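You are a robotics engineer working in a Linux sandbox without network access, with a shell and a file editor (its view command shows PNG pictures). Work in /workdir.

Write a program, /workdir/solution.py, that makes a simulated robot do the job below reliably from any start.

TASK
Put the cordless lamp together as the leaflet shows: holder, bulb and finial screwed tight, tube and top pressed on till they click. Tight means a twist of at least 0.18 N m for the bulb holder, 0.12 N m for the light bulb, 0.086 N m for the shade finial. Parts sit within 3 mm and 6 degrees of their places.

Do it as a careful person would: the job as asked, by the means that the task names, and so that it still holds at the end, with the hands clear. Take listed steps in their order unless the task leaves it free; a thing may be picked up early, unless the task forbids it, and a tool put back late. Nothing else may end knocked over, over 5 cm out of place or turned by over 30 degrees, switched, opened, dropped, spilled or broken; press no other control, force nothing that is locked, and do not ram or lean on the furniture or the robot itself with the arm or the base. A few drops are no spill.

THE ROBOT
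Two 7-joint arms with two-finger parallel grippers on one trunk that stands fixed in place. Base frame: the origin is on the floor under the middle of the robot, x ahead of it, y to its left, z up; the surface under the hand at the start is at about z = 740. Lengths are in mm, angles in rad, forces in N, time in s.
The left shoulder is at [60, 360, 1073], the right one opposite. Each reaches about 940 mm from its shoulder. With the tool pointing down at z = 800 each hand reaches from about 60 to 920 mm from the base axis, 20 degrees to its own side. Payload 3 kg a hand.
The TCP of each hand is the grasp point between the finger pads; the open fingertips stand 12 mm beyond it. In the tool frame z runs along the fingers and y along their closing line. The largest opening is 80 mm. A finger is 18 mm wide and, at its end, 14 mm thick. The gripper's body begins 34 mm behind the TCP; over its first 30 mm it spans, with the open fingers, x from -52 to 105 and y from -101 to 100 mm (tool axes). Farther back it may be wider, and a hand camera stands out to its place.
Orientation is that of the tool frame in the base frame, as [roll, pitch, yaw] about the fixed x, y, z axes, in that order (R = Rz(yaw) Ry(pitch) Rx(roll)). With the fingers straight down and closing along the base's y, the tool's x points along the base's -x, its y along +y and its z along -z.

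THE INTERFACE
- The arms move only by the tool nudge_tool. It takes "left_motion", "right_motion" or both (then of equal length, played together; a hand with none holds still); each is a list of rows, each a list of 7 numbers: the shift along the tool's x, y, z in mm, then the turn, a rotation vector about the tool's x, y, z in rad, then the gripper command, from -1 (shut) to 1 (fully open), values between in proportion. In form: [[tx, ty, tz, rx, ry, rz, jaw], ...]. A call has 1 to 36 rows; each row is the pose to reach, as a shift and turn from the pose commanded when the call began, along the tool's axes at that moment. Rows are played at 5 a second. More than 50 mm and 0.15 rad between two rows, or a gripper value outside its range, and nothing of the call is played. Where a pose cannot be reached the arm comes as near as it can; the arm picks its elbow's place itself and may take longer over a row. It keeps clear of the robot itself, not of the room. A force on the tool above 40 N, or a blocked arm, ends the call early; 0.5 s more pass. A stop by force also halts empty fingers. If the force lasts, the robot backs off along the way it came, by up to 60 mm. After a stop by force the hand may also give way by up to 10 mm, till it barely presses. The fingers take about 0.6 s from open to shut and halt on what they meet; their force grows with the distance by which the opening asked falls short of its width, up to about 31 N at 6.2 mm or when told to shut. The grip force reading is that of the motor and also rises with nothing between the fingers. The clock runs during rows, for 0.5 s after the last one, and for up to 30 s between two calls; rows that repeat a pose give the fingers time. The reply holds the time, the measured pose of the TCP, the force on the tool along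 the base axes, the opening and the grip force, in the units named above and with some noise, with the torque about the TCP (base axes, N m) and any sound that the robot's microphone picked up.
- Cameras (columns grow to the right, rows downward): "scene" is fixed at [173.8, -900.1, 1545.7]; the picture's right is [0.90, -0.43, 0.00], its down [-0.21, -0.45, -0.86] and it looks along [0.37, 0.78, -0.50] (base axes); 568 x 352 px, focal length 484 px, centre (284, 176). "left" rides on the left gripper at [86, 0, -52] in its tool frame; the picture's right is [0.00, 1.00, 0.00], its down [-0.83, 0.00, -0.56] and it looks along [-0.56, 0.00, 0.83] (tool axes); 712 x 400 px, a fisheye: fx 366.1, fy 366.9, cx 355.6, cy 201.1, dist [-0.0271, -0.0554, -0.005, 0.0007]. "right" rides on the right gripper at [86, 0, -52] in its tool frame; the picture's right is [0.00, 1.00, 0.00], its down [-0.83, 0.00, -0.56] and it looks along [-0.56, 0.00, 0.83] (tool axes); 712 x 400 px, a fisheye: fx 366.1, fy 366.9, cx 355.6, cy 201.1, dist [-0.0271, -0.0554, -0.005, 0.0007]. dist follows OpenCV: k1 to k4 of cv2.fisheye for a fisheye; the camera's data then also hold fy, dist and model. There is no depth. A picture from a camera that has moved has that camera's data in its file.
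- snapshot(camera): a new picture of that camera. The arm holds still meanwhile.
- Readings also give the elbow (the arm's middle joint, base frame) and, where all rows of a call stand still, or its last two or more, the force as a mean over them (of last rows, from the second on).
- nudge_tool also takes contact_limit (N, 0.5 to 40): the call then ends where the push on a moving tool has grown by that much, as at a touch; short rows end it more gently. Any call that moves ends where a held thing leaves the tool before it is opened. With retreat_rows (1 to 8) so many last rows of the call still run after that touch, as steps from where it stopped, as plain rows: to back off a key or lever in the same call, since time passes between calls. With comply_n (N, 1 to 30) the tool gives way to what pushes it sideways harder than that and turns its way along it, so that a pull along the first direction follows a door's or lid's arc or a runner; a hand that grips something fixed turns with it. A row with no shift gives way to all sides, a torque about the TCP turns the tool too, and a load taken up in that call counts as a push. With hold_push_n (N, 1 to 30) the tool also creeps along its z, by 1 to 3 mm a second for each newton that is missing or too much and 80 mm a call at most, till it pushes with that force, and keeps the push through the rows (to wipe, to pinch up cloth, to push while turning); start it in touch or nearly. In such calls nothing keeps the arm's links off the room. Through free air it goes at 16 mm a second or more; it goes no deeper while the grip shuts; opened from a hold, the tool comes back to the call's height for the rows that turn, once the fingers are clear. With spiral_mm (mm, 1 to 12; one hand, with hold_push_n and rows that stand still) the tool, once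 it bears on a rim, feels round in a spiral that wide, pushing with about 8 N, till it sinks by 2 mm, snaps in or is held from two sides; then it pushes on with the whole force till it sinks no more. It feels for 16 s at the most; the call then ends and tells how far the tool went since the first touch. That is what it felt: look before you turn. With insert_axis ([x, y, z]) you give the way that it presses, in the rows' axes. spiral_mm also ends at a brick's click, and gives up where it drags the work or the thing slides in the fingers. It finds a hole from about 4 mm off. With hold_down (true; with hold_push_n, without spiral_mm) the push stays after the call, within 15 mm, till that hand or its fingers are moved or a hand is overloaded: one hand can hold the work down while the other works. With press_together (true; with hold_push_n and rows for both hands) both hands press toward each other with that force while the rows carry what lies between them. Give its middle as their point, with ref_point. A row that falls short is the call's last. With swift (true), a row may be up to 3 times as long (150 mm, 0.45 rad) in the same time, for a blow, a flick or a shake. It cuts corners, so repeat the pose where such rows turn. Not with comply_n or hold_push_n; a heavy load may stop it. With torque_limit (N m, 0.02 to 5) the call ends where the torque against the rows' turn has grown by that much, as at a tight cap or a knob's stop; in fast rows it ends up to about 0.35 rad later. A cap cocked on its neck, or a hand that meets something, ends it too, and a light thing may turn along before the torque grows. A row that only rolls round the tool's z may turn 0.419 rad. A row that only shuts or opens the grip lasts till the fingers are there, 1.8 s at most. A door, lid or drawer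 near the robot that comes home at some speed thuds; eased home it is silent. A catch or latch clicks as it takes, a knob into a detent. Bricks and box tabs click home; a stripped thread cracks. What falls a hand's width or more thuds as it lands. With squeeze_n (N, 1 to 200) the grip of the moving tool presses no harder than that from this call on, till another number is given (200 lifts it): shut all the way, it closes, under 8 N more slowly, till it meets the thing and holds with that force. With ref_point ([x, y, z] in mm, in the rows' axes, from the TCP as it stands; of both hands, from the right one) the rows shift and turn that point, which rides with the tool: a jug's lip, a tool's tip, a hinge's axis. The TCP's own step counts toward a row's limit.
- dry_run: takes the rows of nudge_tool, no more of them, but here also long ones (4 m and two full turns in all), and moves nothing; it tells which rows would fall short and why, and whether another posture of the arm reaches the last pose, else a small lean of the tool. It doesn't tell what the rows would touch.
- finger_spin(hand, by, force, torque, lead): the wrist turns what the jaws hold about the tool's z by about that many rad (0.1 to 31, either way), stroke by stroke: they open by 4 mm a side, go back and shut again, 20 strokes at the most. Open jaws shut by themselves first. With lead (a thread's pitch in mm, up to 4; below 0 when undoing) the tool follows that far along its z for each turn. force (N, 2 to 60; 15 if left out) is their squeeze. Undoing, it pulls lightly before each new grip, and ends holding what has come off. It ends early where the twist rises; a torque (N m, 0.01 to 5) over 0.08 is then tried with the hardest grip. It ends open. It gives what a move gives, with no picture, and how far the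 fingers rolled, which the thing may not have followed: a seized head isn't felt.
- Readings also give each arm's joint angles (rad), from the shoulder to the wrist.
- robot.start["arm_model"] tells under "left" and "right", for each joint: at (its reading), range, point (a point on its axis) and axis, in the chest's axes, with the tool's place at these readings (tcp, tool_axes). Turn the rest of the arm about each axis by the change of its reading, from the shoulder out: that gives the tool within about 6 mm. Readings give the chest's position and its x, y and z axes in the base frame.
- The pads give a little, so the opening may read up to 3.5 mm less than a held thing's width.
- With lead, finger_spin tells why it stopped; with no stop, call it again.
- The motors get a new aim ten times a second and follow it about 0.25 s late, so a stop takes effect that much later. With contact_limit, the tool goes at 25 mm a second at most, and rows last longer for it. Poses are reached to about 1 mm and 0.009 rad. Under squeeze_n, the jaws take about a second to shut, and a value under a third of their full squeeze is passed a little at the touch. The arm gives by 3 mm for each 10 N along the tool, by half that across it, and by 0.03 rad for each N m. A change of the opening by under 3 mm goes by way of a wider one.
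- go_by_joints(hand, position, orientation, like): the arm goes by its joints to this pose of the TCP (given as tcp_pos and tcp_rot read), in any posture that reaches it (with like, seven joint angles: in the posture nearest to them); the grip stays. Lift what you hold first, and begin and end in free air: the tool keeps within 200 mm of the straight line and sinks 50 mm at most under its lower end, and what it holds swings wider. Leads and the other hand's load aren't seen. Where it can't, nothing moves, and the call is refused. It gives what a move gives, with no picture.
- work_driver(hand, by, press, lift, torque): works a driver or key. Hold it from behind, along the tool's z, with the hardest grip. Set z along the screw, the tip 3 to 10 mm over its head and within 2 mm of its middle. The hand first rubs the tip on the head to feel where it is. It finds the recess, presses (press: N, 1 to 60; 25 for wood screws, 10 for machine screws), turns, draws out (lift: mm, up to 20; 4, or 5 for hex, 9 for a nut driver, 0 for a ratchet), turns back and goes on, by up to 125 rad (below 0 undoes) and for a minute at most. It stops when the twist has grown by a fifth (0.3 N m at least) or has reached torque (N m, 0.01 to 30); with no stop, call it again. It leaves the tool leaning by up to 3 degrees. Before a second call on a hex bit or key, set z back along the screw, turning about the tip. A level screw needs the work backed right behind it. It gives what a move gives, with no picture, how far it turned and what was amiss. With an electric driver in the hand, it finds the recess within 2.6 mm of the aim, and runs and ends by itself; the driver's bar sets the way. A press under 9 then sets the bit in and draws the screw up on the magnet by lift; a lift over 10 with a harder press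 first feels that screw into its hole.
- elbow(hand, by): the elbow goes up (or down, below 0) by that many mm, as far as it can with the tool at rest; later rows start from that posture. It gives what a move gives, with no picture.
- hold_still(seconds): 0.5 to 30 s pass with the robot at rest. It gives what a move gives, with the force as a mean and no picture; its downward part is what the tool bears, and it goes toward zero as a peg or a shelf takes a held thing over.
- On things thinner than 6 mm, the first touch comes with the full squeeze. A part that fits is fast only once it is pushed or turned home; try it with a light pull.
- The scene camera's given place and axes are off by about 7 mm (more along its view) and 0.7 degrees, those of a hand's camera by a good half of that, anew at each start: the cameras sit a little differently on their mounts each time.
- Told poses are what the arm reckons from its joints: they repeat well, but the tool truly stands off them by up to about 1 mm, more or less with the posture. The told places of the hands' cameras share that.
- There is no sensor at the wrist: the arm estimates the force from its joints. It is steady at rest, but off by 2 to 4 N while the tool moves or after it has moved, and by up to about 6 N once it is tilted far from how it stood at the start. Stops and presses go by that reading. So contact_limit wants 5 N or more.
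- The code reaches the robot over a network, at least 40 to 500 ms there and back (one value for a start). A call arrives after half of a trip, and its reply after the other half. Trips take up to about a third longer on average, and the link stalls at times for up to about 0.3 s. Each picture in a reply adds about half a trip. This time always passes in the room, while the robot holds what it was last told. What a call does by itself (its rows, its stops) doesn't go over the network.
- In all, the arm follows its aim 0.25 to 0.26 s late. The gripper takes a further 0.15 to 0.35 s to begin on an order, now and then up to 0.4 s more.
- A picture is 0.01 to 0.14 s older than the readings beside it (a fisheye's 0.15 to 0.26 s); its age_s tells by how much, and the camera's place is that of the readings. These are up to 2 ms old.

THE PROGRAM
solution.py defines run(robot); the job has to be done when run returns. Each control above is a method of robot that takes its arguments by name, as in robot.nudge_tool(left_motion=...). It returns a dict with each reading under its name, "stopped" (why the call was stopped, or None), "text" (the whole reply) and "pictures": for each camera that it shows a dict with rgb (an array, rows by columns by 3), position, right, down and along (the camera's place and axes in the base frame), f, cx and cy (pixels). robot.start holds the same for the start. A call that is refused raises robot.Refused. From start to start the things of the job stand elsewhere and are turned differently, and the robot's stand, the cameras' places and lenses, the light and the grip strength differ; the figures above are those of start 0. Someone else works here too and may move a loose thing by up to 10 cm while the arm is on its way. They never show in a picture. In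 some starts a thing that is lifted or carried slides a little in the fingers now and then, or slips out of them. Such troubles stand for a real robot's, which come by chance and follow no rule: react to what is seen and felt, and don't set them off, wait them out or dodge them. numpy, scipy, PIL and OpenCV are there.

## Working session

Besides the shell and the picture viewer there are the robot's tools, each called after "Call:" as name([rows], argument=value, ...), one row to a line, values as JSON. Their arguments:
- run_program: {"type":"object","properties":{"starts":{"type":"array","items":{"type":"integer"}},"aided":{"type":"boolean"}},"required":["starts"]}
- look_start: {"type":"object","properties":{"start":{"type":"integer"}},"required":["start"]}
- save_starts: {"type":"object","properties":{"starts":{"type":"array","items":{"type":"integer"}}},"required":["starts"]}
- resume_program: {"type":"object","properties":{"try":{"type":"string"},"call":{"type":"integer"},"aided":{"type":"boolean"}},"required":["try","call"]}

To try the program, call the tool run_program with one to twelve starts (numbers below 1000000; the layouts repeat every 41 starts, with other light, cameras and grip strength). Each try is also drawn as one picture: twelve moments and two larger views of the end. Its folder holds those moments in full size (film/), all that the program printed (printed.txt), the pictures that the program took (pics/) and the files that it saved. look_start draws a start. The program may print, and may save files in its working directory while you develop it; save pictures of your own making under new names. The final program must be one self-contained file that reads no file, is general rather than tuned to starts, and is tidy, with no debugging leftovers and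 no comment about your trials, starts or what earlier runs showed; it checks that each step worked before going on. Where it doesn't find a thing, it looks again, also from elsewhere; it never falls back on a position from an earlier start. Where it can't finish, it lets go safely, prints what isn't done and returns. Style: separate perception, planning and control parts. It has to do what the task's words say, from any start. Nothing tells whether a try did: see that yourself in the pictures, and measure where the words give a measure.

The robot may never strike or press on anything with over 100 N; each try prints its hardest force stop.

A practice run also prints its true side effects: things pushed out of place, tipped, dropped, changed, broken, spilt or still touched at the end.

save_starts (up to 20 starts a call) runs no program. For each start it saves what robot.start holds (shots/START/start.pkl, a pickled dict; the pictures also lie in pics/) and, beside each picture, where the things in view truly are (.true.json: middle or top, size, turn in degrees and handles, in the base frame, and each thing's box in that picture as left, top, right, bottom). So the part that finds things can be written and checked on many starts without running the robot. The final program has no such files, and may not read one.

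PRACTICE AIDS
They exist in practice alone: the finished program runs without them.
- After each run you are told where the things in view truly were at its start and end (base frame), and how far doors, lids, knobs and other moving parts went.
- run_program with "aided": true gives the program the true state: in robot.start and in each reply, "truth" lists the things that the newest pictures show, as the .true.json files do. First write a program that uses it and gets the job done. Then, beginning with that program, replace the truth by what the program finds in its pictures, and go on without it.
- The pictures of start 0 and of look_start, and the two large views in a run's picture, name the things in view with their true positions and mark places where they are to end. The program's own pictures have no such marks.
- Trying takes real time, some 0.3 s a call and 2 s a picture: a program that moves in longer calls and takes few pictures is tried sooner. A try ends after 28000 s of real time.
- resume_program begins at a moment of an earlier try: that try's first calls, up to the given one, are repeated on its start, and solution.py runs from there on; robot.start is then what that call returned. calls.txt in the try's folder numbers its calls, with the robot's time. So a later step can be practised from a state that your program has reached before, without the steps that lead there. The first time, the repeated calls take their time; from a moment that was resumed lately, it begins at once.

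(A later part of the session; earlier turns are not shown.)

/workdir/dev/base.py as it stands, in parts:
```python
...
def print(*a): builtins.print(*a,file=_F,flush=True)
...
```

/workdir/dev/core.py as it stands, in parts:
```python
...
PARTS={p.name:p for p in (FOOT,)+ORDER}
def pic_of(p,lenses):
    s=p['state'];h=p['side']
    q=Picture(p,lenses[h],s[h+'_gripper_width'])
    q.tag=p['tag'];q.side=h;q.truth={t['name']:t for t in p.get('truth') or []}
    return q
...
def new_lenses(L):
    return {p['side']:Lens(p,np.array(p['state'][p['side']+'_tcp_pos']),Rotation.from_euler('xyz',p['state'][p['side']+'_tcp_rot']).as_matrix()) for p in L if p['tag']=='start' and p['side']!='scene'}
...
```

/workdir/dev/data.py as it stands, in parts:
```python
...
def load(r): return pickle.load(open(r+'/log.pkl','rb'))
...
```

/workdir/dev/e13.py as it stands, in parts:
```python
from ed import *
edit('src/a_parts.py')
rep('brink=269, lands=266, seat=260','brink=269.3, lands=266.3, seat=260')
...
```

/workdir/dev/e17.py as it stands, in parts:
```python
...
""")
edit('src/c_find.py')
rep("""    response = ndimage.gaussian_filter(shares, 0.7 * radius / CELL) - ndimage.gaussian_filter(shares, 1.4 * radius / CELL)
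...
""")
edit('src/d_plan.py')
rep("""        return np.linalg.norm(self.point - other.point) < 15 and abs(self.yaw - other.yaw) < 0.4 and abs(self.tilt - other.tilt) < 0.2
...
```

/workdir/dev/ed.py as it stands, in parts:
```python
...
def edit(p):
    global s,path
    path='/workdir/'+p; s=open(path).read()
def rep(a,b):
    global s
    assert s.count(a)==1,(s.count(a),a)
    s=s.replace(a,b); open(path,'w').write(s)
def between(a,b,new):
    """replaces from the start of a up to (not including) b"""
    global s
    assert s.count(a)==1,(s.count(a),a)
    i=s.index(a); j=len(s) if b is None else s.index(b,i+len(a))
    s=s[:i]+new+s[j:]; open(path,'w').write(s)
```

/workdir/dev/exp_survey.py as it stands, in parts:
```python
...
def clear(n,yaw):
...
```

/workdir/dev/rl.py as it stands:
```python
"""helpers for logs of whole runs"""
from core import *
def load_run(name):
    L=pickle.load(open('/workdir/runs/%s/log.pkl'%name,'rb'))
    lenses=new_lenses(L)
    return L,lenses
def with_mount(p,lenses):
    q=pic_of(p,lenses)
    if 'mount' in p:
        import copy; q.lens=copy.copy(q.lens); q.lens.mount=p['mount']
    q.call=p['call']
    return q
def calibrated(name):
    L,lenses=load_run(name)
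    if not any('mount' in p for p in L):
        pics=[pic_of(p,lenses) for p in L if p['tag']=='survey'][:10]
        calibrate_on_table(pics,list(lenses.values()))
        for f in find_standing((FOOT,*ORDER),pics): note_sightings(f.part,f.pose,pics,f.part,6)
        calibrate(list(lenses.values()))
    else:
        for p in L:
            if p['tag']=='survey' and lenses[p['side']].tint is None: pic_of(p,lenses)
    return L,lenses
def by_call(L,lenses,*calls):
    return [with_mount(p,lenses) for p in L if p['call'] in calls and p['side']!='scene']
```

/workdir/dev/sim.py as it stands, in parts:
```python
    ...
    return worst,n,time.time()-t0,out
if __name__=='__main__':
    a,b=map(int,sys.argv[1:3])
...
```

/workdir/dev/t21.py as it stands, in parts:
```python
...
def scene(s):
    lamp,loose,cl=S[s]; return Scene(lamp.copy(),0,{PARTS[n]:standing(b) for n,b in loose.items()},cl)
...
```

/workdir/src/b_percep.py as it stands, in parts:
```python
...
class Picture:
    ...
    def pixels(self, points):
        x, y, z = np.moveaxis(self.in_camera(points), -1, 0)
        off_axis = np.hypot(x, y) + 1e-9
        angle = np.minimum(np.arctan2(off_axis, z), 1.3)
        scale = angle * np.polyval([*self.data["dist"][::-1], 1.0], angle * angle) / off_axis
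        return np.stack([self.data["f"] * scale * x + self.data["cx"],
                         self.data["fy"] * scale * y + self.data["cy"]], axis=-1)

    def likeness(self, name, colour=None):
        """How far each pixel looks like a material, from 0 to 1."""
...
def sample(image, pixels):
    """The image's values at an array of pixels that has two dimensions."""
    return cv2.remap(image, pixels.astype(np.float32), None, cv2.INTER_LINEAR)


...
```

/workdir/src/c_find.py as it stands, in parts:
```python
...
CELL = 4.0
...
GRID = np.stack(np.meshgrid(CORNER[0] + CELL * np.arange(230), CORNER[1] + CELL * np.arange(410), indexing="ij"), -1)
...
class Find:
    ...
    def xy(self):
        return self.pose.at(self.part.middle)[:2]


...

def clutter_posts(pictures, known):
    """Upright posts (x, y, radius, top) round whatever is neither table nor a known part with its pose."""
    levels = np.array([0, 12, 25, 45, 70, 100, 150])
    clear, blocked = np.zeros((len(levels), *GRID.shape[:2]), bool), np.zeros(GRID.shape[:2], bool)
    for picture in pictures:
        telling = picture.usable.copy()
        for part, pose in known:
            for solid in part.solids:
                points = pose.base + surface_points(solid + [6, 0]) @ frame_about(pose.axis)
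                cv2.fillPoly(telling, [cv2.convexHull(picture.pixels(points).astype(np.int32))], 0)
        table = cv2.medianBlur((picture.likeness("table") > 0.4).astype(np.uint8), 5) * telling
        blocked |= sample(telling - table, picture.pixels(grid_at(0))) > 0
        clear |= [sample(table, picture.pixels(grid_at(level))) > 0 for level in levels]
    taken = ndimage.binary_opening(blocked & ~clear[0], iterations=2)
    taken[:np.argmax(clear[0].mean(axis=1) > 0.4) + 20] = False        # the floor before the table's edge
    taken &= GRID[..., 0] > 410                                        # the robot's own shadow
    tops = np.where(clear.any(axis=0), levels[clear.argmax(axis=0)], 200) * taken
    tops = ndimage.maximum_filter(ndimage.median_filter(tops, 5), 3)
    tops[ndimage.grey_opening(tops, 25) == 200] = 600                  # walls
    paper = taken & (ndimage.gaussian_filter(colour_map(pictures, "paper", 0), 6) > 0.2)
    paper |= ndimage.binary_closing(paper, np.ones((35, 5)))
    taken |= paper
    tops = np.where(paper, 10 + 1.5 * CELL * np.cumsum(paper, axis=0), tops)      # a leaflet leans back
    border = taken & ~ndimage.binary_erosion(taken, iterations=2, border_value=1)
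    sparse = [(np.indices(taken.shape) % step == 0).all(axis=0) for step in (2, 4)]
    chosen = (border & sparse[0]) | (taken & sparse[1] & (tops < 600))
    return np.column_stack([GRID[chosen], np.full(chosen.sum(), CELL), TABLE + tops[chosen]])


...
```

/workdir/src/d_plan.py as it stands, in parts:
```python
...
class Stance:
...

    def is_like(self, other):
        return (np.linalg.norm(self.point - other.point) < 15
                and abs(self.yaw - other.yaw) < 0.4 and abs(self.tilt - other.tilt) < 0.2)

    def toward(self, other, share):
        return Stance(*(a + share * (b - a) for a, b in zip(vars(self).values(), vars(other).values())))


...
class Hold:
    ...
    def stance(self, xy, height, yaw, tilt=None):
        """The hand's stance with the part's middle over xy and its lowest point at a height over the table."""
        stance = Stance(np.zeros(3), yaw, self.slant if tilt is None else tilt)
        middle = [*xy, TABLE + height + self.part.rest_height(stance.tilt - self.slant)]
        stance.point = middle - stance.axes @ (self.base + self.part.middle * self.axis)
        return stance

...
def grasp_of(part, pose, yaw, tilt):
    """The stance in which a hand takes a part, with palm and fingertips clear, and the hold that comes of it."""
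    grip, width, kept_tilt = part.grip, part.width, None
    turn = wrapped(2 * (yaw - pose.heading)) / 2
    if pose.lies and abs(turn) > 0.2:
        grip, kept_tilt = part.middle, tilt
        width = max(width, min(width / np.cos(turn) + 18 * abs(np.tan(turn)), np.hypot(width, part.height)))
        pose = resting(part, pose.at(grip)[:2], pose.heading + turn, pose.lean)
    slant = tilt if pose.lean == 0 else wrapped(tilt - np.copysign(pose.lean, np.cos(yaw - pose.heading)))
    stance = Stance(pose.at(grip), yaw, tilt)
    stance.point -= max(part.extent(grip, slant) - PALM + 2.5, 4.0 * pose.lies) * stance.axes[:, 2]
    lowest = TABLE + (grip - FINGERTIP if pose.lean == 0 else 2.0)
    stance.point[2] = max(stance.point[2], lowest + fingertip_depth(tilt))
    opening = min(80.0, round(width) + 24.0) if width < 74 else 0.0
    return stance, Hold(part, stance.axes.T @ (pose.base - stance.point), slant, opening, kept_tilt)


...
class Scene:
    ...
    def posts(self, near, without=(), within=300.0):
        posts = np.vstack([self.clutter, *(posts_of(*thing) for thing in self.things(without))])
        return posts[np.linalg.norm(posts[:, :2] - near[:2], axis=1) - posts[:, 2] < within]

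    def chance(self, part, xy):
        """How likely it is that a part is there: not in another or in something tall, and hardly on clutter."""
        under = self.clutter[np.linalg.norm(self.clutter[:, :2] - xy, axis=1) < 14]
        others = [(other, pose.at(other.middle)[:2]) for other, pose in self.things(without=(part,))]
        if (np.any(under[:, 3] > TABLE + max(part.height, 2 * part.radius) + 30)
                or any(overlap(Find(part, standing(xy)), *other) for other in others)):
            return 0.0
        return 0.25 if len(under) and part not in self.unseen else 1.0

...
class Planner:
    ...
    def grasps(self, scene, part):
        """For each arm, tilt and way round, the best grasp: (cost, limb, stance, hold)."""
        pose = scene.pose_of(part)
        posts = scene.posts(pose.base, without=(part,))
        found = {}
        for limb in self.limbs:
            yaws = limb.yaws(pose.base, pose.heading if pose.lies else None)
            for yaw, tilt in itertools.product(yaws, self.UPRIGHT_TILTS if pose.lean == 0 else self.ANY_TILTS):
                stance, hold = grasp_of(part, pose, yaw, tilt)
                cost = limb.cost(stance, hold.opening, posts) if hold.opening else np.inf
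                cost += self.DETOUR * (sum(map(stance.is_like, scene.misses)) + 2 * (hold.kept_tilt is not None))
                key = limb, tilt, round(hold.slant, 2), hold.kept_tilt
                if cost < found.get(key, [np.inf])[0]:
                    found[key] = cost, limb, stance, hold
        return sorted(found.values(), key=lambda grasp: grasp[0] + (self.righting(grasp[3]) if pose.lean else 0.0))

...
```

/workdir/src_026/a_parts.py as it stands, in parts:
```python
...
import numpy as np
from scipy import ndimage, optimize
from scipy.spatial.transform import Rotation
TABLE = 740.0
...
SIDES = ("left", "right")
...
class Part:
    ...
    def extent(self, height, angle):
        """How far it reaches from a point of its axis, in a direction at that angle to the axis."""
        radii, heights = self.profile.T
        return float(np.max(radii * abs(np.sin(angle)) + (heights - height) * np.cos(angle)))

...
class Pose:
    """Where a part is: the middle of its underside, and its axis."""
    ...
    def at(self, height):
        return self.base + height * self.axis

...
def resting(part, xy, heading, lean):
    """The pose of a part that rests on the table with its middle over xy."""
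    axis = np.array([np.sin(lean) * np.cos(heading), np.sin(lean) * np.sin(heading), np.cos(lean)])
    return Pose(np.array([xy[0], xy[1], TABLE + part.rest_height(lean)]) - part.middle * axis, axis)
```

```bash
cd /workdir/dev; cat > surv.py <<'EOF'
from rl import *
def survey_of(name):
    D=pickle.load(open('/workdir/dev/surv/%s.pkl'%name,'rb')); lenses=new_lenses(D['start'])
    for s in SIDES: lenses[s].mount,lenses[s].tint=D['mounts'][s]
    return [pic_of(p,lenses) for p in D['S']],{PARTS[n]:Pose(b) for n,b in D['found'].items()},D['T']
NAMES=sorted(f.split('/')[-1][:-4] for f in glob.glob('/workdir/dev/surv/*.pkl'))
def leaflet_corners(T):
    c=np.array(T['leaflet']['centre'][:2]); a=np.radians(T['leaflet']['yaw']+90); R=np.array([[np.cos(a),-np.sin(a)],[np.sin(a),np.cos(a)]])
    return c+np.array([(-96.5,-210),(-96.5,210),(96.5,210),(96.5,-210)])@R.T,c,R
def draw(pics,posts,T,name,k=0.5):
    X,Y=np.meshgrid(np.arange(1120,640,-1/k),np.arange(600,-400,-1/k),indexing='ij'); P=np.dstack([X,Y,np.full(X.shape,TABLE)]); acc=[]
    for p in pics:
        px=p.pixels(P); im=sample(p.data['rgb'],px).astype('f'); im[sample(p.usable,px)==0]=np.nan; acc.append(im)
    import warnings; warnings.simplefilter('ignore')
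    im=np.nan_to_num(np.nanmedian(acc,axis=0)).astype('u1')[...,::-1].copy(); px=lambda xy:(int((600-xy[1])*k),int((1120-xy[0])*k))
    for x,y,r,t in posts: cv2.circle(im,px((x,y)),1,(0,0,255) if t<TABLE+500 else (0,0,0),-1)
    cv2.polylines(im,[np.array([px(c) for c in leaflet_corners(T)[0]])],True,(255,0,0),1)
    cv2.putText(im,name,(3,235),0,0.45,(255,255,255),1)
    return im
def deficit(posts,T):
    """how far points of the true sheet stand out of the posts"""
    _,c,R=leaflet_corners(T); u,v=np.meshgrid(np.linspace(0,0.6,13),np.linspace(-210,210,43)); 
    P=c+np.column_stack([-96.5+u.ravel()*193,v.ravel()])@R.T; z=TABLE+265*u.ravel()
    aside=np.linalg.norm(P[:,None]-posts[:,:2],axis=2)-posts[:,2]; above=z[:,None]-posts[:,3]
    return np.hypot(np.maximum(aside,0),np.maximum(above,0)).min(axis=1)
EOF
cat > t45.py <<'EOF'
from surv import *
tiles=[]
for n in NAMES:
    pics,found,T=survey_of(n); posts=clutter_posts(pics,found.items()); d=deficit(posts,T)
    print(n,'%.0f'%d.max(),end='; '); tiles.append((d.max(),draw(pics,posts,T,n+' %.0f'%d.max())))
tiles=[t for _,t in sorted(tiles,key=lambda t:-t[0])][:16]
cv2.imwrite('/workdir/view/a.png',np.vstack([np.hstack(tiles[i:i+4]) for i in range(0,16,4)]))
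EOF
python3 t45.py
```

```text
023_start12 26; 023_start13 27; 023_start14 41; 023_start15 20; 023_start16 40; 023_start17 25; 023_start18 28; 023_start19 23; 024_start41 25; 024_start42 29; 024_start43 29; 024_start44 27; 024_start45 28; 024_start46 23; 024_start47 18; 024_start48 18; 024_start49 51; 024_start50 20; 024_start51 24; 024_start52 20; 026_start42 29; 026_start45 25; 026_start53 26; 026_start54 21; 026_start55 18; 026_start56 13; 026_start57 50; 026_start58 25; 026_start59 20; 026_start60 18; 027_start57 50; 027_start82 33; 027_start83 23; 027_start84 33; 027_start85 23; 027_start86 22; 027_start87 27; 027_start88 20; 027_start89 23; 027_start90 43; 027_start91 27; 027_start92 13; 
```

View /workdir/view/a.png

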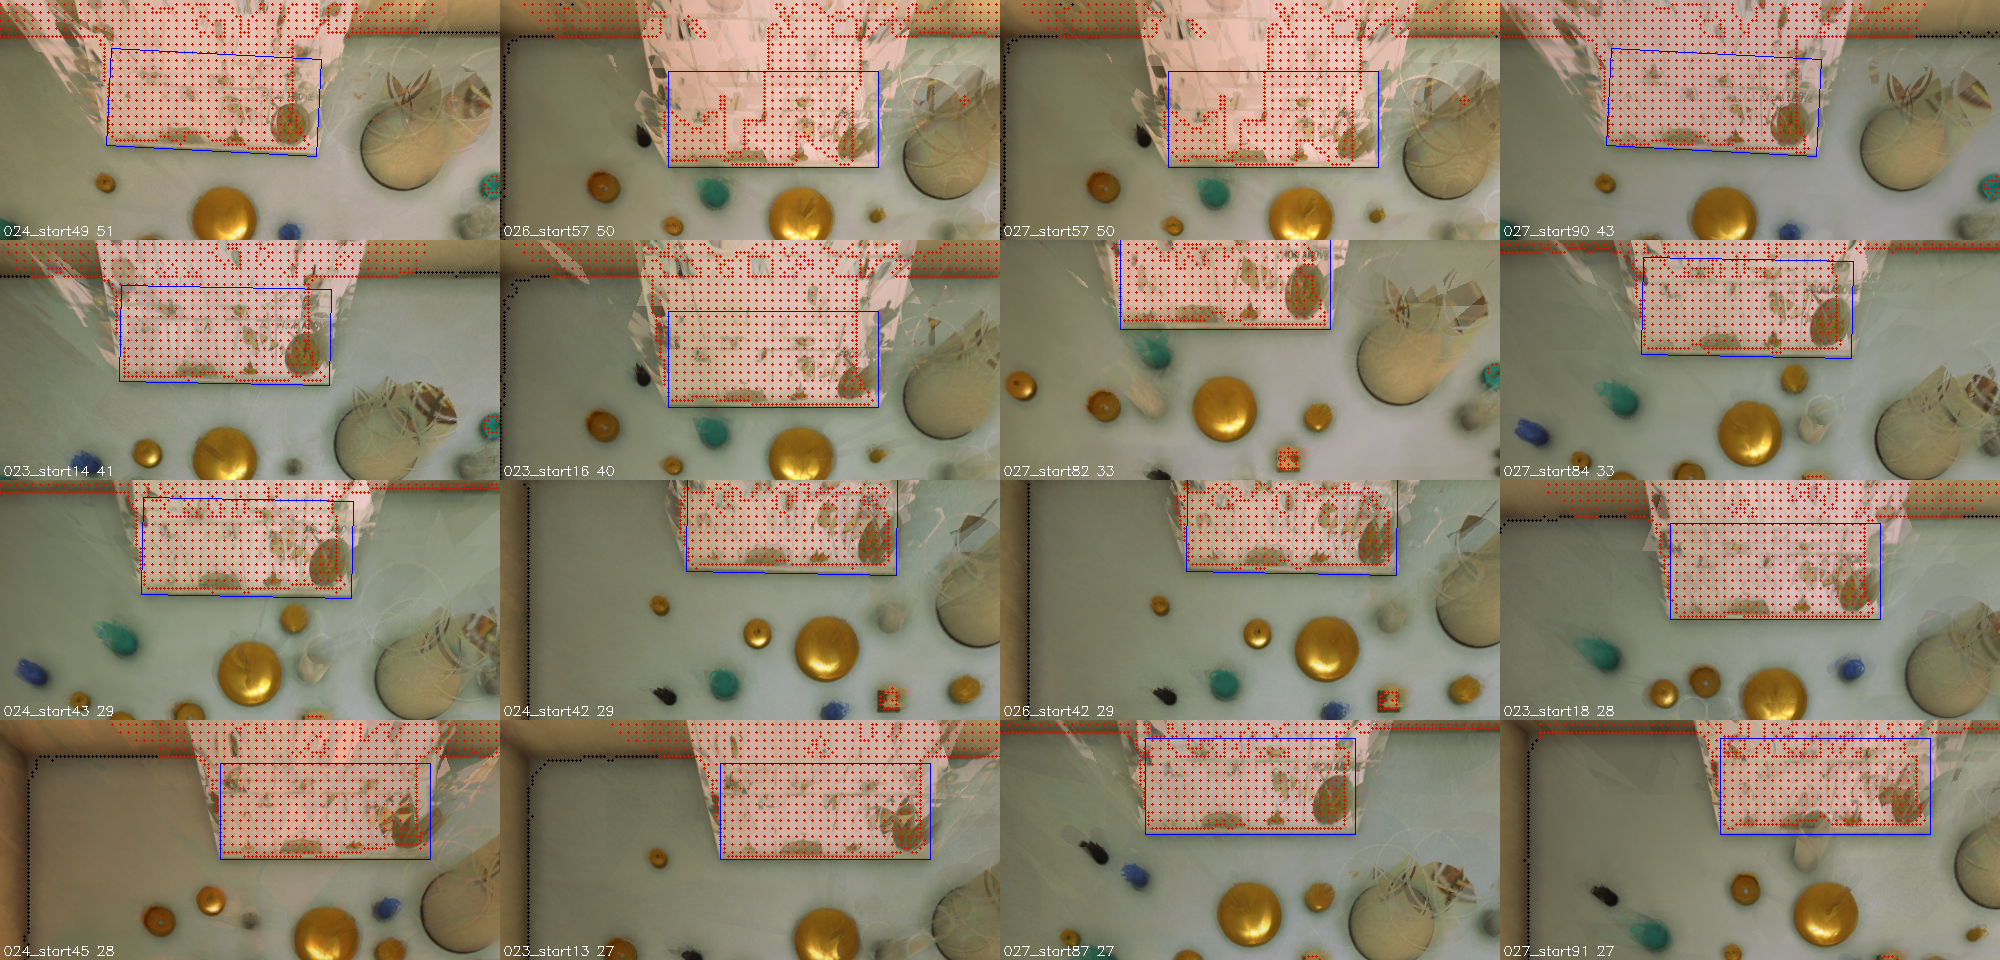

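```bash
cd /workdir/dev; cat > t46.py <<'EOF'
from surv import *
tiles=[]
for n in ('024_start49','026_start57'):
    pics,found,T=survey_of(n); print(T['leaflet']); _,c,R=leaflet_corners(T)
    for i in (0,2,5,6):
        p=pics[i]; im=p.data['rgb'][...,::-1].copy()
        for depth,col in ((134,(255,0,0)),(165,(0,0,255)),(193,(0,255,0))):
            Q=np.array([[*(c+R@[-96.5+d,y]),TABLE+z] for d,y,z in ((0,-210,0),(0,210,0),(depth,210,265),(depth,-210,265),(0,-210,0))])
            L=np.vstack([np.linspace(a,b,30) for a,b in zip(Q,Q[1:])])
            cv2.polylines(im,[np.rint(p.pixels(L)*8).astype('i4')],False,col,1,cv2.LINE_AA,3)
        tiles.append(im)
cv2.imwrite('/workdir/view/a.png',np.vstack([np.hstack(tiles[i:i+2]) for i in range(0,8,2)]))
EOF
python3 t46.py
```

```text
{'name': 'leaflet', 'centre': [915.0, 172.0, 873.0], 'size': [420.0, 193.0, 265.0], 'yaw': -93.0, 'tilt': 0, 'foot_top_z': [740.0, 1005.0]}
{'name': 'leaflet', 'centre': [881.0, 54.0, 873.0], 'size': [420.0, 193.0, 265.0], 'yaw': -90.0, 'tilt': 0, 'foot_top_z': [740.0, 1005.0]}
```

View /workdir/view/a.png

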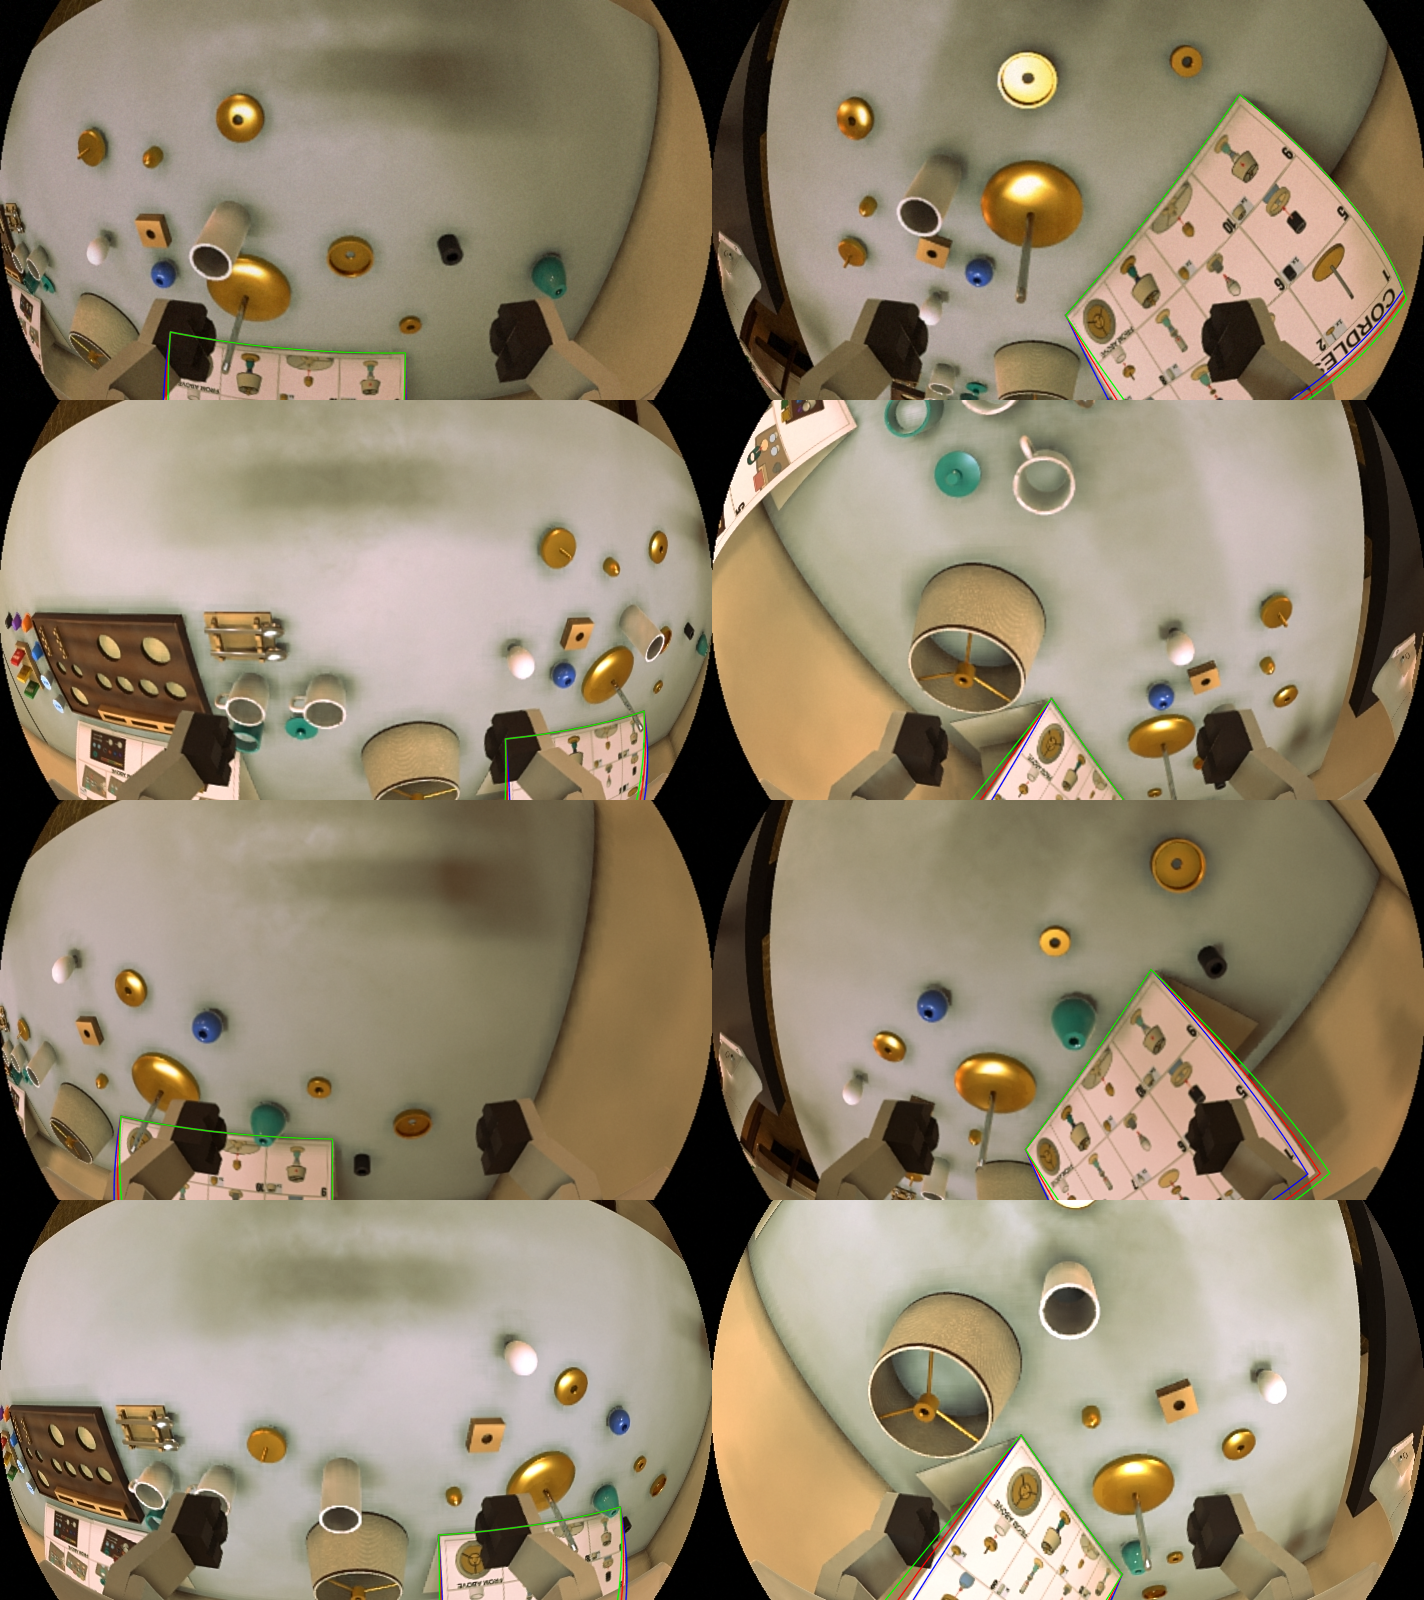

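```bash
cd /workdir/dev; cat > t47.py <<'EOF'
from surv import *
import time
def on_leaflet(places, aside, up):
    """Points of a leaflet's face; places hold the middle of its lower edge and its turn."""
    x, y, turn = np.moveaxis(places, -1, 0)[..., None]
    back = 0.5 * up
    return np.stack([x + back * np.cos(turn) - aside * np.sin(turn), y + back * np.sin(turn) + aside * np.cos(turn), TABLE + up + 0 * x], -1)

def find_leaflet(pictures):
    papers = [picture.likeness("paper") for picture in pictures]
    lower, sides = np.linspace(-180, 180, 12), np.tile(np.linspace(25, 150, 6), 2)
    def contrast(places, inset):
        total, views = 0.0, 0.0
        for picture, paper in zip(pictures, papers):
            inside, outside = (picture.pixels(on_leaflet(places, np.r_[lower, np.repeat([by - 210, 210 - by], 6)], np.r_[np.full(12, by), sides])) for by in (inset, -inset))
            seen = sample(picture.usable, inside) * sample(picture.usable, outside)
            total, views = total + seen * (sample(paper, inside) - sample(paper, outside)), views + seen
        return np.mean(total / (views + 0.5), axis=1)
    places = np.array(list(itertools.product(np.arange(600, 1100, 24), np.arange(-400, 600, 24), (-0.15, 0.0, 0.15))))
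    for step in (24, 12, 6, 3):
        scores = contrast(places, max(step,4))
        best = places[np.argmax(scores)]
        places = best + np.array(list(itertools.product(range(-3, 4), repeat=3))) * [step / 3, step / 3, step / 600]
    return best, scores.max()
if __name__=='__main__':
  for n in NAMES:
    pics,found,T=survey_of(n); C,c,R=leaflet_corners(T); t0=time.time()
    b,s=find_leaflet(pics)
    print(n,b[:2]-(C[0]+C[1])/2,'%.1f'%(np.degrees(b[2])-T['leaflet']['yaw']-90),'%.2f'%s,'%.1fs'%(time.time()-t0))
EOF
python3 t47.py
```

```text
023_start12 [ 3.5 -2. ] 0.0 0.70 0.1s
023_start13 [ 1.5 -2. ] 0.0 0.78 0.1s
023_start14 [ 3.49 -2.68] 0.4 0.80 0.1s
023_start15 [3.5 0. ] 0.0 0.81 0.1s
023_start16 [5.5 2. ] -0.6 0.77 0.1s
023_start17 [ 3.5 -3. ] 0.0 0.68 0.1s
023_start18 [3.5 0. ] 0.0 0.82 0.1s
023_start19 [3.49 0.68] -0.4 0.76 0.1s
024_start41 [5.5 0. ] 0.0 0.65 0.1s
024_start42 [4.49 0.32] -0.7 0.65 0.1s
024_start43 [ 4.49 -0.68] 0.4 0.72 0.1s
024_start44 [2.49 0.32] -0.1 0.84 0.1s
024_start45 [3.5 0. ] 0.0 0.75 0.1s
024_start46 [3.5 0. ] -0.6 0.75 0.1s
024_start47 [ 3.5 -2. ] 0.0 0.78 0.1s
024_start48 [3.44 1.37] -0.3 0.79 0.1s
024_start49 [ 5.37 -1.05] 0.7 0.74 0.1s
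024_start50 [3.5 0. ] -0.6 0.66 0.1s
024_start51 [1.5 0. ] -0.6 0.83 0.1s
024_start52 [ 5.5 -2. ] 0.0 0.74 0.1s
026_start42 [4.49 0.32] -0.7 0.64 0.1s
026_start45 [3.5 0. ] 0.0 0.72 0.1s
026_start53 [1.5 0. ] -0.6 0.69 0.1s
026_start54 [1.5 0. ] 0.0 0.79 0.1s
026_start55 [ 3.49 -2.68] 0.4 0.81 0.1s
026_start56 [3.5 0. ] 0.0 0.84 0.1s
026_start57 [3.5 2. ] -0.6 0.75 0.1s
026_start58 [ 3.5 -1. ] 0.0 0.69 0.1s
026_start59 [ 3.5 -2. ] 0.0 0.82 0.1s
026_start60 [ 3.49 -1.32] 0.1 0.76 0.1s
027_start57 [3.5 2. ] -0.6 0.75 0.1s
027_start82 [5.5 0. ] 0.0 0.67 0.1s
027_start83 [4.49 2.32] -0.7 0.70 0.1s
027_start84 [ 4.49 -0.68] -0.1 0.72 0.1s
027_start85 [ 2.49 -0.68] -0.1 0.81 0.1s
027_start86 [1.5 0. ] 0.0 0.78 0.1s
027_start87 [3.5 0. ] 0.0 0.76 0.1s
027_start88 [3.5 0. ] 0.0 0.77 0.1s
027_start89 [3.44 1.37] -0.9 0.80 0.1s
027_start90 [ 3.37 -1.05] 0.7 0.80 0.1s
027_start91 [3.5 2. ] -0.6 0.60 0.1s
027_start92 [3.5 0. ] -0.6 0.82 0.1s
```

```bash
cd /workdir; cp -r src src_028; cd dev; cat > e19.py <<'EOF'
from ed import *
edit('src/c_find.py')
rep('''def clutter_posts(pictures, known):
    """Upright posts (x, y, radius, top) round whatever is neither table nor a known part with its pose."""
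''','''LEAFLET_WIDTH, LEAFLET_HEIGHT, LEAFLET_DEPTH = 420.0, 265.0, 193.0       # the depth is that of its stand
LEAFLET_SLOPE = 2.0


def by_leaflet(places, aside, back):
    """Points on the table near a leaflet; a place is the middle of its lower edge and its turn."""
    x, y, turn = np.moveaxis(places, -1, 0)[..., None]
    cos, sin = np.cos(turn), np.sin(turn)
    return np.stack([x + back * cos - aside * sin, y + back * sin + aside * cos], axis=-1)


def find_leaflet(pictures):
    """The place at which the most paper lies just inside the leaflet's edges and the least outside, or None."""
    papers = [picture.likeness("paper") for picture in pictures]

    def border(places, inset):
        aside = np.r_[np.linspace(-180, 180, 12), np.repeat([-1, 1], 6) * (LEAFLET_WIDTH / 2 - inset)]
        heights = np.r_[np.full(12, inset), np.tile(np.linspace(25, 150, 6), 2)]
        under = by_leaflet(places, aside, heights / LEAFLET_SLOPE)
        return np.dstack([under, np.broadcast_to(TABLE + heights, under.shape[:2])])

    def contrast(places, inset):
        total, views = 0.0, 0.5
        for picture, paper in zip(pictures, papers):
            inside, outside = (picture.pixels(border(places, by)) for by in (inset, -inset))
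            seen = sample(picture.usable, inside) * sample(picture.usable, outside)
            total, views = total + seen * (sample(paper, inside) - sample(paper, outside)), views + seen
        return np.mean(total / views, axis=1)

    places = np.array(list(itertools.product(range(600, 1100, 24), range(-400, 600, 24), (-0.15, 0.0, 0.15))))
    for step in (24, 12, 6, 4):
        scores = contrast(places, step)
        best = places[np.argmax(scores)]
        places = best + np.array(list(itertools.product(range(-3, 4), repeat=3))) * [step / 3, step / 3, step / 600]
    return best if scores.max() > 0.25 else None


def leaflet_posts(place):
    """Upright posts (x, y, radius, top) that fill a leaflet and its stand."""
    aside, back = np.meshgrid(np.linspace(-1, 1, 31) * (LEAFLET_WIDTH / 2 - 2), np.arange(0, LEAFLET_DEPTH, 10))
    tops = TABLE + np.minimum(LEAFLET_SLOPE * (back.ravel() + CELL), LEAFLET_HEIGHT)
    return np.column_stack([by_leaflet(place, aside.ravel(), back.ravel()), np.full(tops.size, CELL), tops])


def clutter_posts(pictures, known):
    """Upright posts (x, y, radius, top) round whatever is neither table nor a known part with its pose."""
''')
rep('''    tops = np.where(clear.any(axis=0), levels[clear.argmax(axis=0)], 200) * taken
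''','''    place = find_leaflet(pictures)
    leaflet = np.zeros((0, 4)) if place is None else leaflet_posts(place)
    taken[taken] = spatial.KDTree(leaflet[:, :2]).query(GRID[taken])[0] > 20
    tops = np.where(clear.any(axis=0), levels[clear.argmax(axis=0)], 200) * taken
''')
between('''    paper = taken & (ndimage.gaussian_filter''','''    border = taken & ~''','')
rep('''    return np.column_stack([GRID[chosen], np.full(chosen.sum(), CELL), TABLE + tops[chosen]])
''','''    return np.vstack([leaflet, np.column_stack([GRID[chosen], np.full(chosen.sum(), CELL), TABLE + tops[chosen]])])
''')
edit('src/a_parts.py')
rep("from scipy import ndimage, optimize","from scipy import ndimage, optimize, spatial")
edit('src/d_plan.py')
rep("xy, axis=1) < 14]","xy, axis=1) < 12]")
between('''    def is_like(self, other):''','''    def toward(''','''    def likeness(self, other):
        """1 for much the same stance, and somewhat less for one that only has its fingertips in the same places."""
        if np.linalg.norm(self.point - other.point) > 25 or abs(np.sin(self.yaw - other.yaw)) > 0.4:
            return 0.0
        return 1.0 if abs(self.yaw - other.yaw) < 0.5 and abs(self.tilt - other.tilt) < 0.2 else 0.75

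''')
rep("""                cost += self.DETOUR * (sum(map(stance.is_like, scene.misses)) + 2 * (hold.kept_tilt is not None))
""","""                cost += self.DETOUR * (sum(map(stance.likeness, scene.misses)) ** 2 + 2 * (hold.kept_tilt is not None))
""")
rep("""        width = max(width, min(width / np.cos(turn) + 18 * abs(np.tan(turn)), np.hypot(width, part.height)))
        pose = resting(part, pose.at(grip)[:2], pose.heading + turn, pose.lean)
""","""        closing = np.array([-np.sin(yaw), np.cos(yaw), 0.0])
        ahead, behind = (part.extent(grip, np.arccos(way * closing @ pose.axis)) for way in (1, -1))
        width, between_pads = ahead + behind, width / np.cos(turn) + 18 * abs(np.tan(turn))
        centre = pose.at(grip) + (width < between_pads) * (ahead - behind) / 2 * closing
        width, pose = min(width, between_pads), resting(part, centre[:2], pose.heading + turn, pose.lean)
""")
EOF
python3 e19.py; cat > t45.py <<'EOF'
from surv import *
tiles=[]
def deficit(posts,T):
    _,c,R=leaflet_corners(T); u,v=np.meshgrid(np.linspace(0,1,23),np.linspace(-210,210,43)); 
    P=c+np.column_stack([-96.5+u.ravel()*134,v.ravel()])@R.T; z=TABLE+265*u.ravel()
    aside=np.linalg.norm(P[:,None]-posts[:,:2],axis=2)-posts[:,2]; above=z[:,None]-posts[:,3]
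    return np.hypot(np.maximum(aside,0),np.maximum(above,0)).min(axis=1)
for n in NAMES:
    pics,found,T=survey_of(n); posts=clutter_posts(pics,found.items()); d=deficit(posts,T)
    print(n,'%.0f'%d.max(),len(posts),end='; '); tiles.append((d.max(),draw(pics,posts,T,n+' %.0f'%d.max())))
tiles=[t for _,t in tiles][:16]
cv2.imwrite('/workdir/view/a.png',np.vstack([np.hstack(tiles[i:i+4]) for i in range(0,16,4)]))
print(spatial.KDTree(np.zeros((0,2))).query(np.zeros((2,2))))
EOF
python3 t45.py
```

```text
023_start12 5 1447; 023_start13 5 1294; 023_start14 6 1638; 023_start15 5 1424; 023_start16 7 1506; 023_start17 6 1415; 023_start18 5 1387; 023_start19 6 1249; 024_start41 6 1298; 024_start42 7 953; 024_start43 6 1453; 024_start44 5 1366; 024_start45 5 1284; 024_start46 6 1432; 024_start47 5 1422; 024_start48 6 1364; 024_start49 7 1705; 024_start50 6 1199; 024_start51 5 1442; 024_start52 6 1562; 026_start42 7 955; 026_start45 5 1283; 026_start53 5 1458; 026_start54 5 1258; 026_start55 6 1647; 026_start56 5 1421; 026_start57 6 1363; 026_start58 6 1467; 026_start59 5 1402; 026_start60 5 1235; 027_start57 6 1359; 027_start82 6 1264; 027_start83 7 963; 027_start84 6 1392; 027_start85 5 1356; 027_start86 5 1290; 027_start87 5 1389; 027_start88 5 1389; 027_start89 6 1402; 027_start90 6 1714; 027_start91 6 1200; 027_start92 6 1428; (array([inf, inf]), array([0, 0]))
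```

View /workdir/view/a.png

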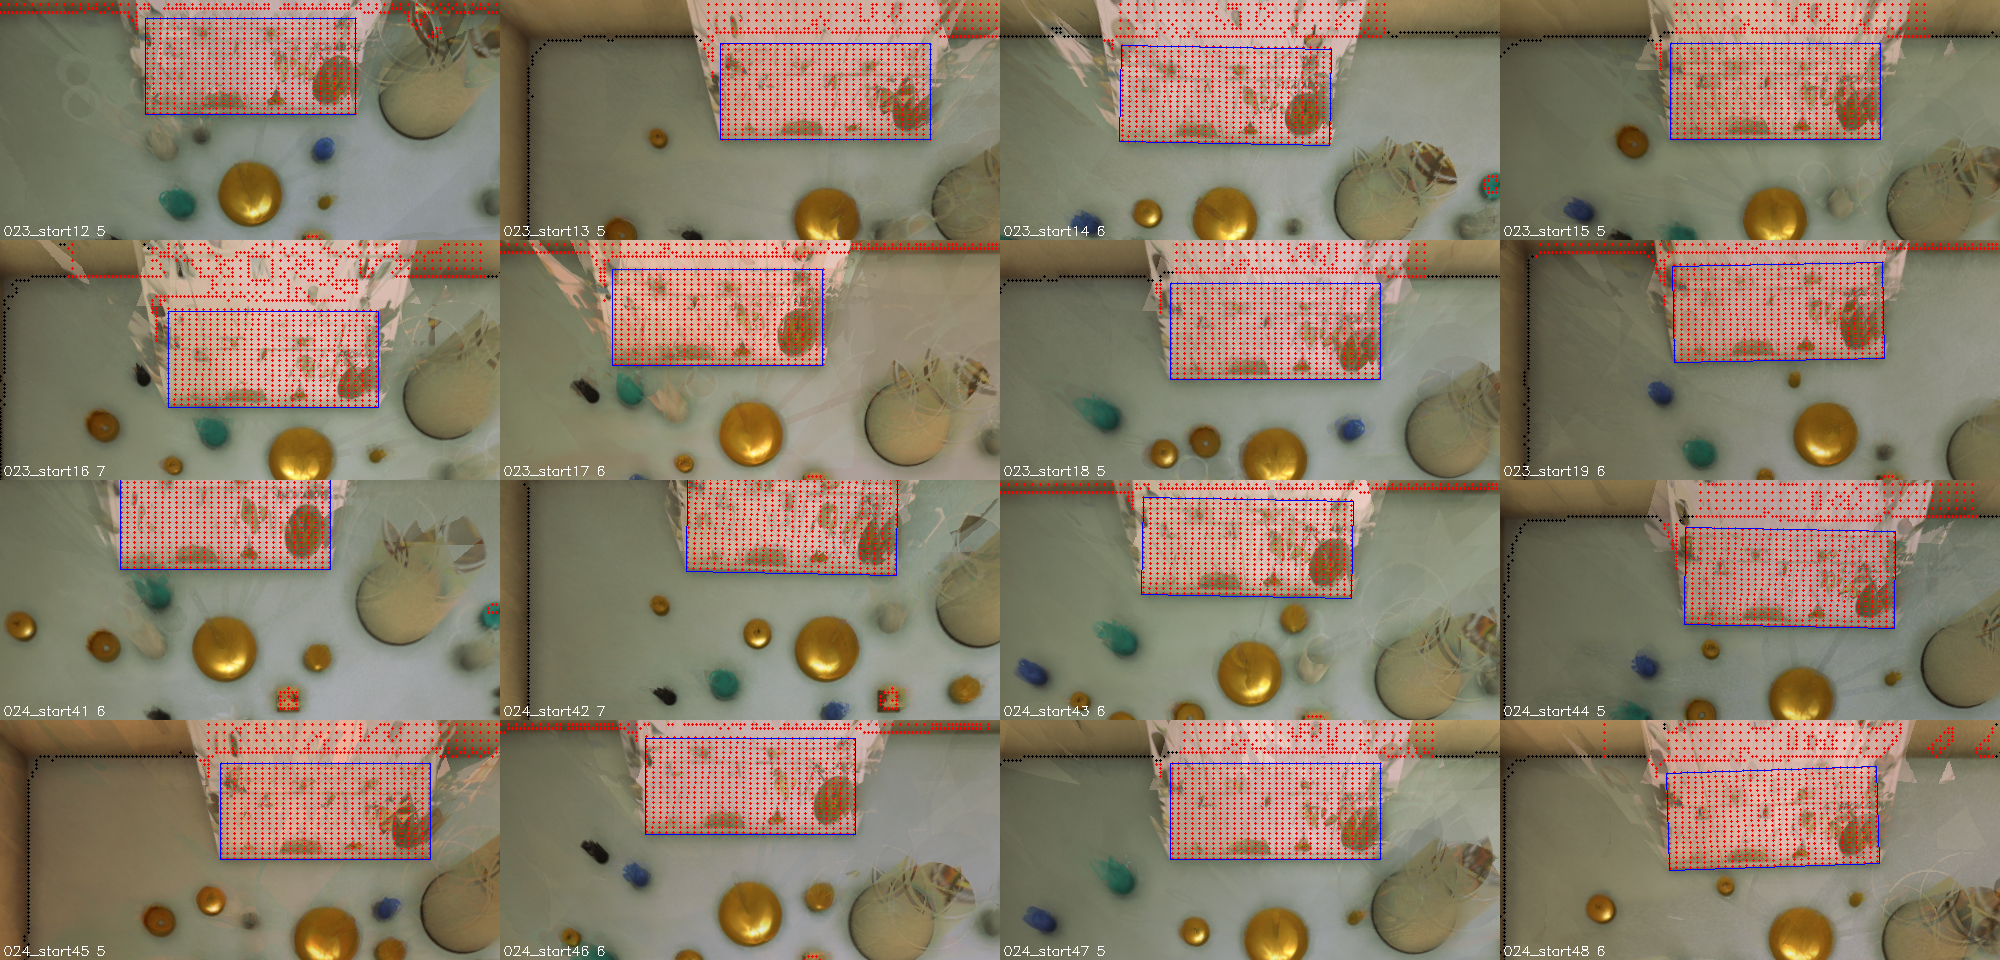

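Call:
save_starts(starts=[20,21,22,23,24,25,27,28,29,30])

```text
shots/20: start.pkl, pics/000_scene.true.json, pics/000_right.true.json, pics/000_left.true.json
shots/21: start.pkl, pics/000_scene.true.json, pics/000_right.true.json, pics/000_left.true.json
shots/22: start.pkl, pics/000_scene.true.json, pics/000_right.true.json, pics/000_left.true.json
shots/23: start.pkl, pics/000_scene.true.json, pics/000_right.true.json, pics/000_left.true.json
shots/24: start.pkl, pics/000_scene.true.json, pics/000_right.true.json, pics/000_left.true.json
shots/25: start.pkl, pics/000_scene.true.json, pics/000_right.true.json, pics/000_left.true.json
shots/27: start.pkl, pics/000_scene.true.json, pics/000_right.true.json, pics/000_left.true.json
shots/28: start.pkl, pics/000_scene.true.json, pics/000_right.true.json, pics/000_left.true.json
shots/29: start.pkl, pics/000_scene.true.json, pics/000_right.true.json, pics/000_left.true.json
shots/30: start.pkl, pics/000_scene.true.json, pics/000_right.true.json, pics/000_left.true.json
```

```bash
cd /workdir/dev; cat t21.py; cat falls.py; cat exp_fall.py; cat fall.sh
```

```text
from core import *
import time
limbs=[Limb('left',np.array([60,360,1073.])),Limb('right',np.array([60,-360,1073.]))]
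PL=Planner(limbs)
def show(p): return '%s %s c%.1f y%d t%d'%(p.hold.part.name.split()[-1],p.limb.side[0],p.cost,np.degrees(p.grasp.yaw),np.degrees(p.grasp.tilt))+('' if p.spot is None else ' ->%s y%d t%d'%(p.spot,np.degrees(p.yaw),np.degrees(p.tilt)))
def gap(sc,p):
    B=p.limb.balls(p.grasp,p.hold.opening); res=[]
    for name,posts in [('clutter',sc.clutter)]+[(a.name,np.array(posts_of(a,b))) for a,b in sc.things((p.hold.part,))]:
        aside=np.hypot(B[:,:1]-posts[:,0],B[:,1:2]-posts[:,1])-posts[:,2]; above=B[:,2:3]-posts[:,3]
        g=(np.hypot(np.maximum(aside,0),np.maximum(above,0))+np.minimum(np.maximum(aside,above),0)).min(1)-B[:,3]
        res.append((g.min(),name,g.argmin()))
    g=min(res); return ' gap%d(%s,%d)'%(g[0],g[1].split()[-1],g[2]) if g[0]<10 else ''
S=pickle.load(open('scenes015.pkl','rb'))
def scene(s):
    lamp,loose,cl=S[s]; return Scene(lamp.copy(),0,{PARTS[n]:standing(b) for n,b in loose.items()},cl)
if __name__=='__main__':
    sc=scene(7).later(5)
    for p in PL.plans(sc,HOLDER)[:8]: print(show(p))
    for g in PL.grasps(sc,HOLDER): print(round(g[0],1),g[1].side,np.degrees([g[2].yaw,g[2].tilt]),PL.mounting(sc,g[1],g[3]))
"""collects the three-picture searches of runs: (run, part, pictures, truth)"""
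from rl import *
import re
def searches(name):
    L,lenses=calibrated(name); out=[]
    for l in open('/workdir/runs/%s/out.txt'%name):
        m=re.search(r'#(\d+) +\= find_anyhow (\w+ \w+) \[3\]',l)
        if m:
            n=int(m[1]); raw=[p for p in L if p['call']<=n and p['side']!='scene'][-3:]
            ts=[t for p in raw for t in p.get('truth') or [] if t['name']==m[2]]
            if ts: out.append((n,PARTS[m[2]],raw,ts[-1]))
    seen=set()
    for n,part,raw,t in out:
        key=(part.name,tuple(np.round(np.array(t['centre'])/4)),t['tilt'])
        if (key,1) in seen: continue
        seen.add((key,1) if key in seen else key)
        yield n,part,[with_mount(p,lenses) for p in raw],t

def _topple(job,part,tilt,height):
    sc=job.scene
    plan=job.feasible(job.planner.shifting_plans(sc,part)); arm=plan.limb
    if tilt>1.5:
        g=[g for g in job.planner.grasps(sc,part) if g[1] is arm and g[2].tilt<-0.25 or g[2].tilt>0.6][0]
        plan=replace(plan,limb=g[1],grasp=g[2],hold=g[3]); arm=g[1]; plan.spot=job.planner.free_spot(sc,part,arm); tilt=np.copysign(tilt,-g[2].tilt)+g[2].tilt; ts=(tilt,)
    else: ts=(tilt,-tilt)
    job.take(plan); hold=arm.hold
    spot=plan.spot.copy(); posts=sc.posts(spot,without=(part,))
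    st=min((hold.stance(spot,height,y,t) for y in arm.yaws(spot) for t in ts),key=lambda s:arm.cost(s,80.0,posts)+3*_RS.rand())
    job.travel(arm,st); arm.fingers(80); robot=arm.robot; robot.hold_still(seconds=1.5)
    job.withdraw(arm); _p('DROPPED',part.name,'at',spot)
    job.search(part,spot)
    _p('LIES',part.name,_s(sc.loose.get(part)),_t(part))
def _right(job,part):
    sc=job.scene
    for k in range(6):
        if part not in sc.loose: job.search(part); continue
        if sc.loose[part].lean==0: break
        try:
            other=job.planner.in_the_way(sc,part)
            plan=other and job.feasible(job.planner.shifting_plans(sc,other))
            plan=plan or job.feasible(job.planner.plans(sc,part))
            if not plan: _p('NOPLAN'); break
            job.carry_out(plan)
        except Setback as e: _p('SETBACK',e)
    if part in sc.loose: job.search(part,sc.loose[part].at(part.middle)[:2])
    _p('RIGHTED',part.name,k,_s(sc.loose.get(part)),_t(part))
def _run(robot):
    global _RS
    _RS=np.random.RandomState(int(robot.start['left_tcp_pos'][0]))
    job=Job(robot); job.take_stock()
    for part,tilt in _FALL[int(__import__('os').getcwd().split('start')[-1])%len(_FALL)]:
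        try:
            _topple(job,part,np.radians(tilt),_RS.uniform(35,60)); _right(job,part)
        except (Setback,Stuck,IndexError,AttributeError) as e: _p('FAILED',e); job.let_go()
_FALL=[((TUBE,50),(SEAT,100),(HOLDER,100),(RING,92)),((TOP,100),(DISH,100),(BEAD,70),(VASE,45),(BULB,30))]
#!/bin/bash
for d in /workdir/runs/$1_start*; do echo == $(basename $d); grep -E "DROPPED|RIGHTED|SETBACK|NOPLAN|FAILED|REFUSED|> carry_out|find_anyhow" $d/out.txt | sed 's/   */  /g; s/= find_anyhow [a-z ]*\[[0-9]*\] -> /see /; s/> carry_out plan//; s/z\[[0-9., ]*\]//; s/\.0\b//g' | cut -c8-${2:-150}; done
```

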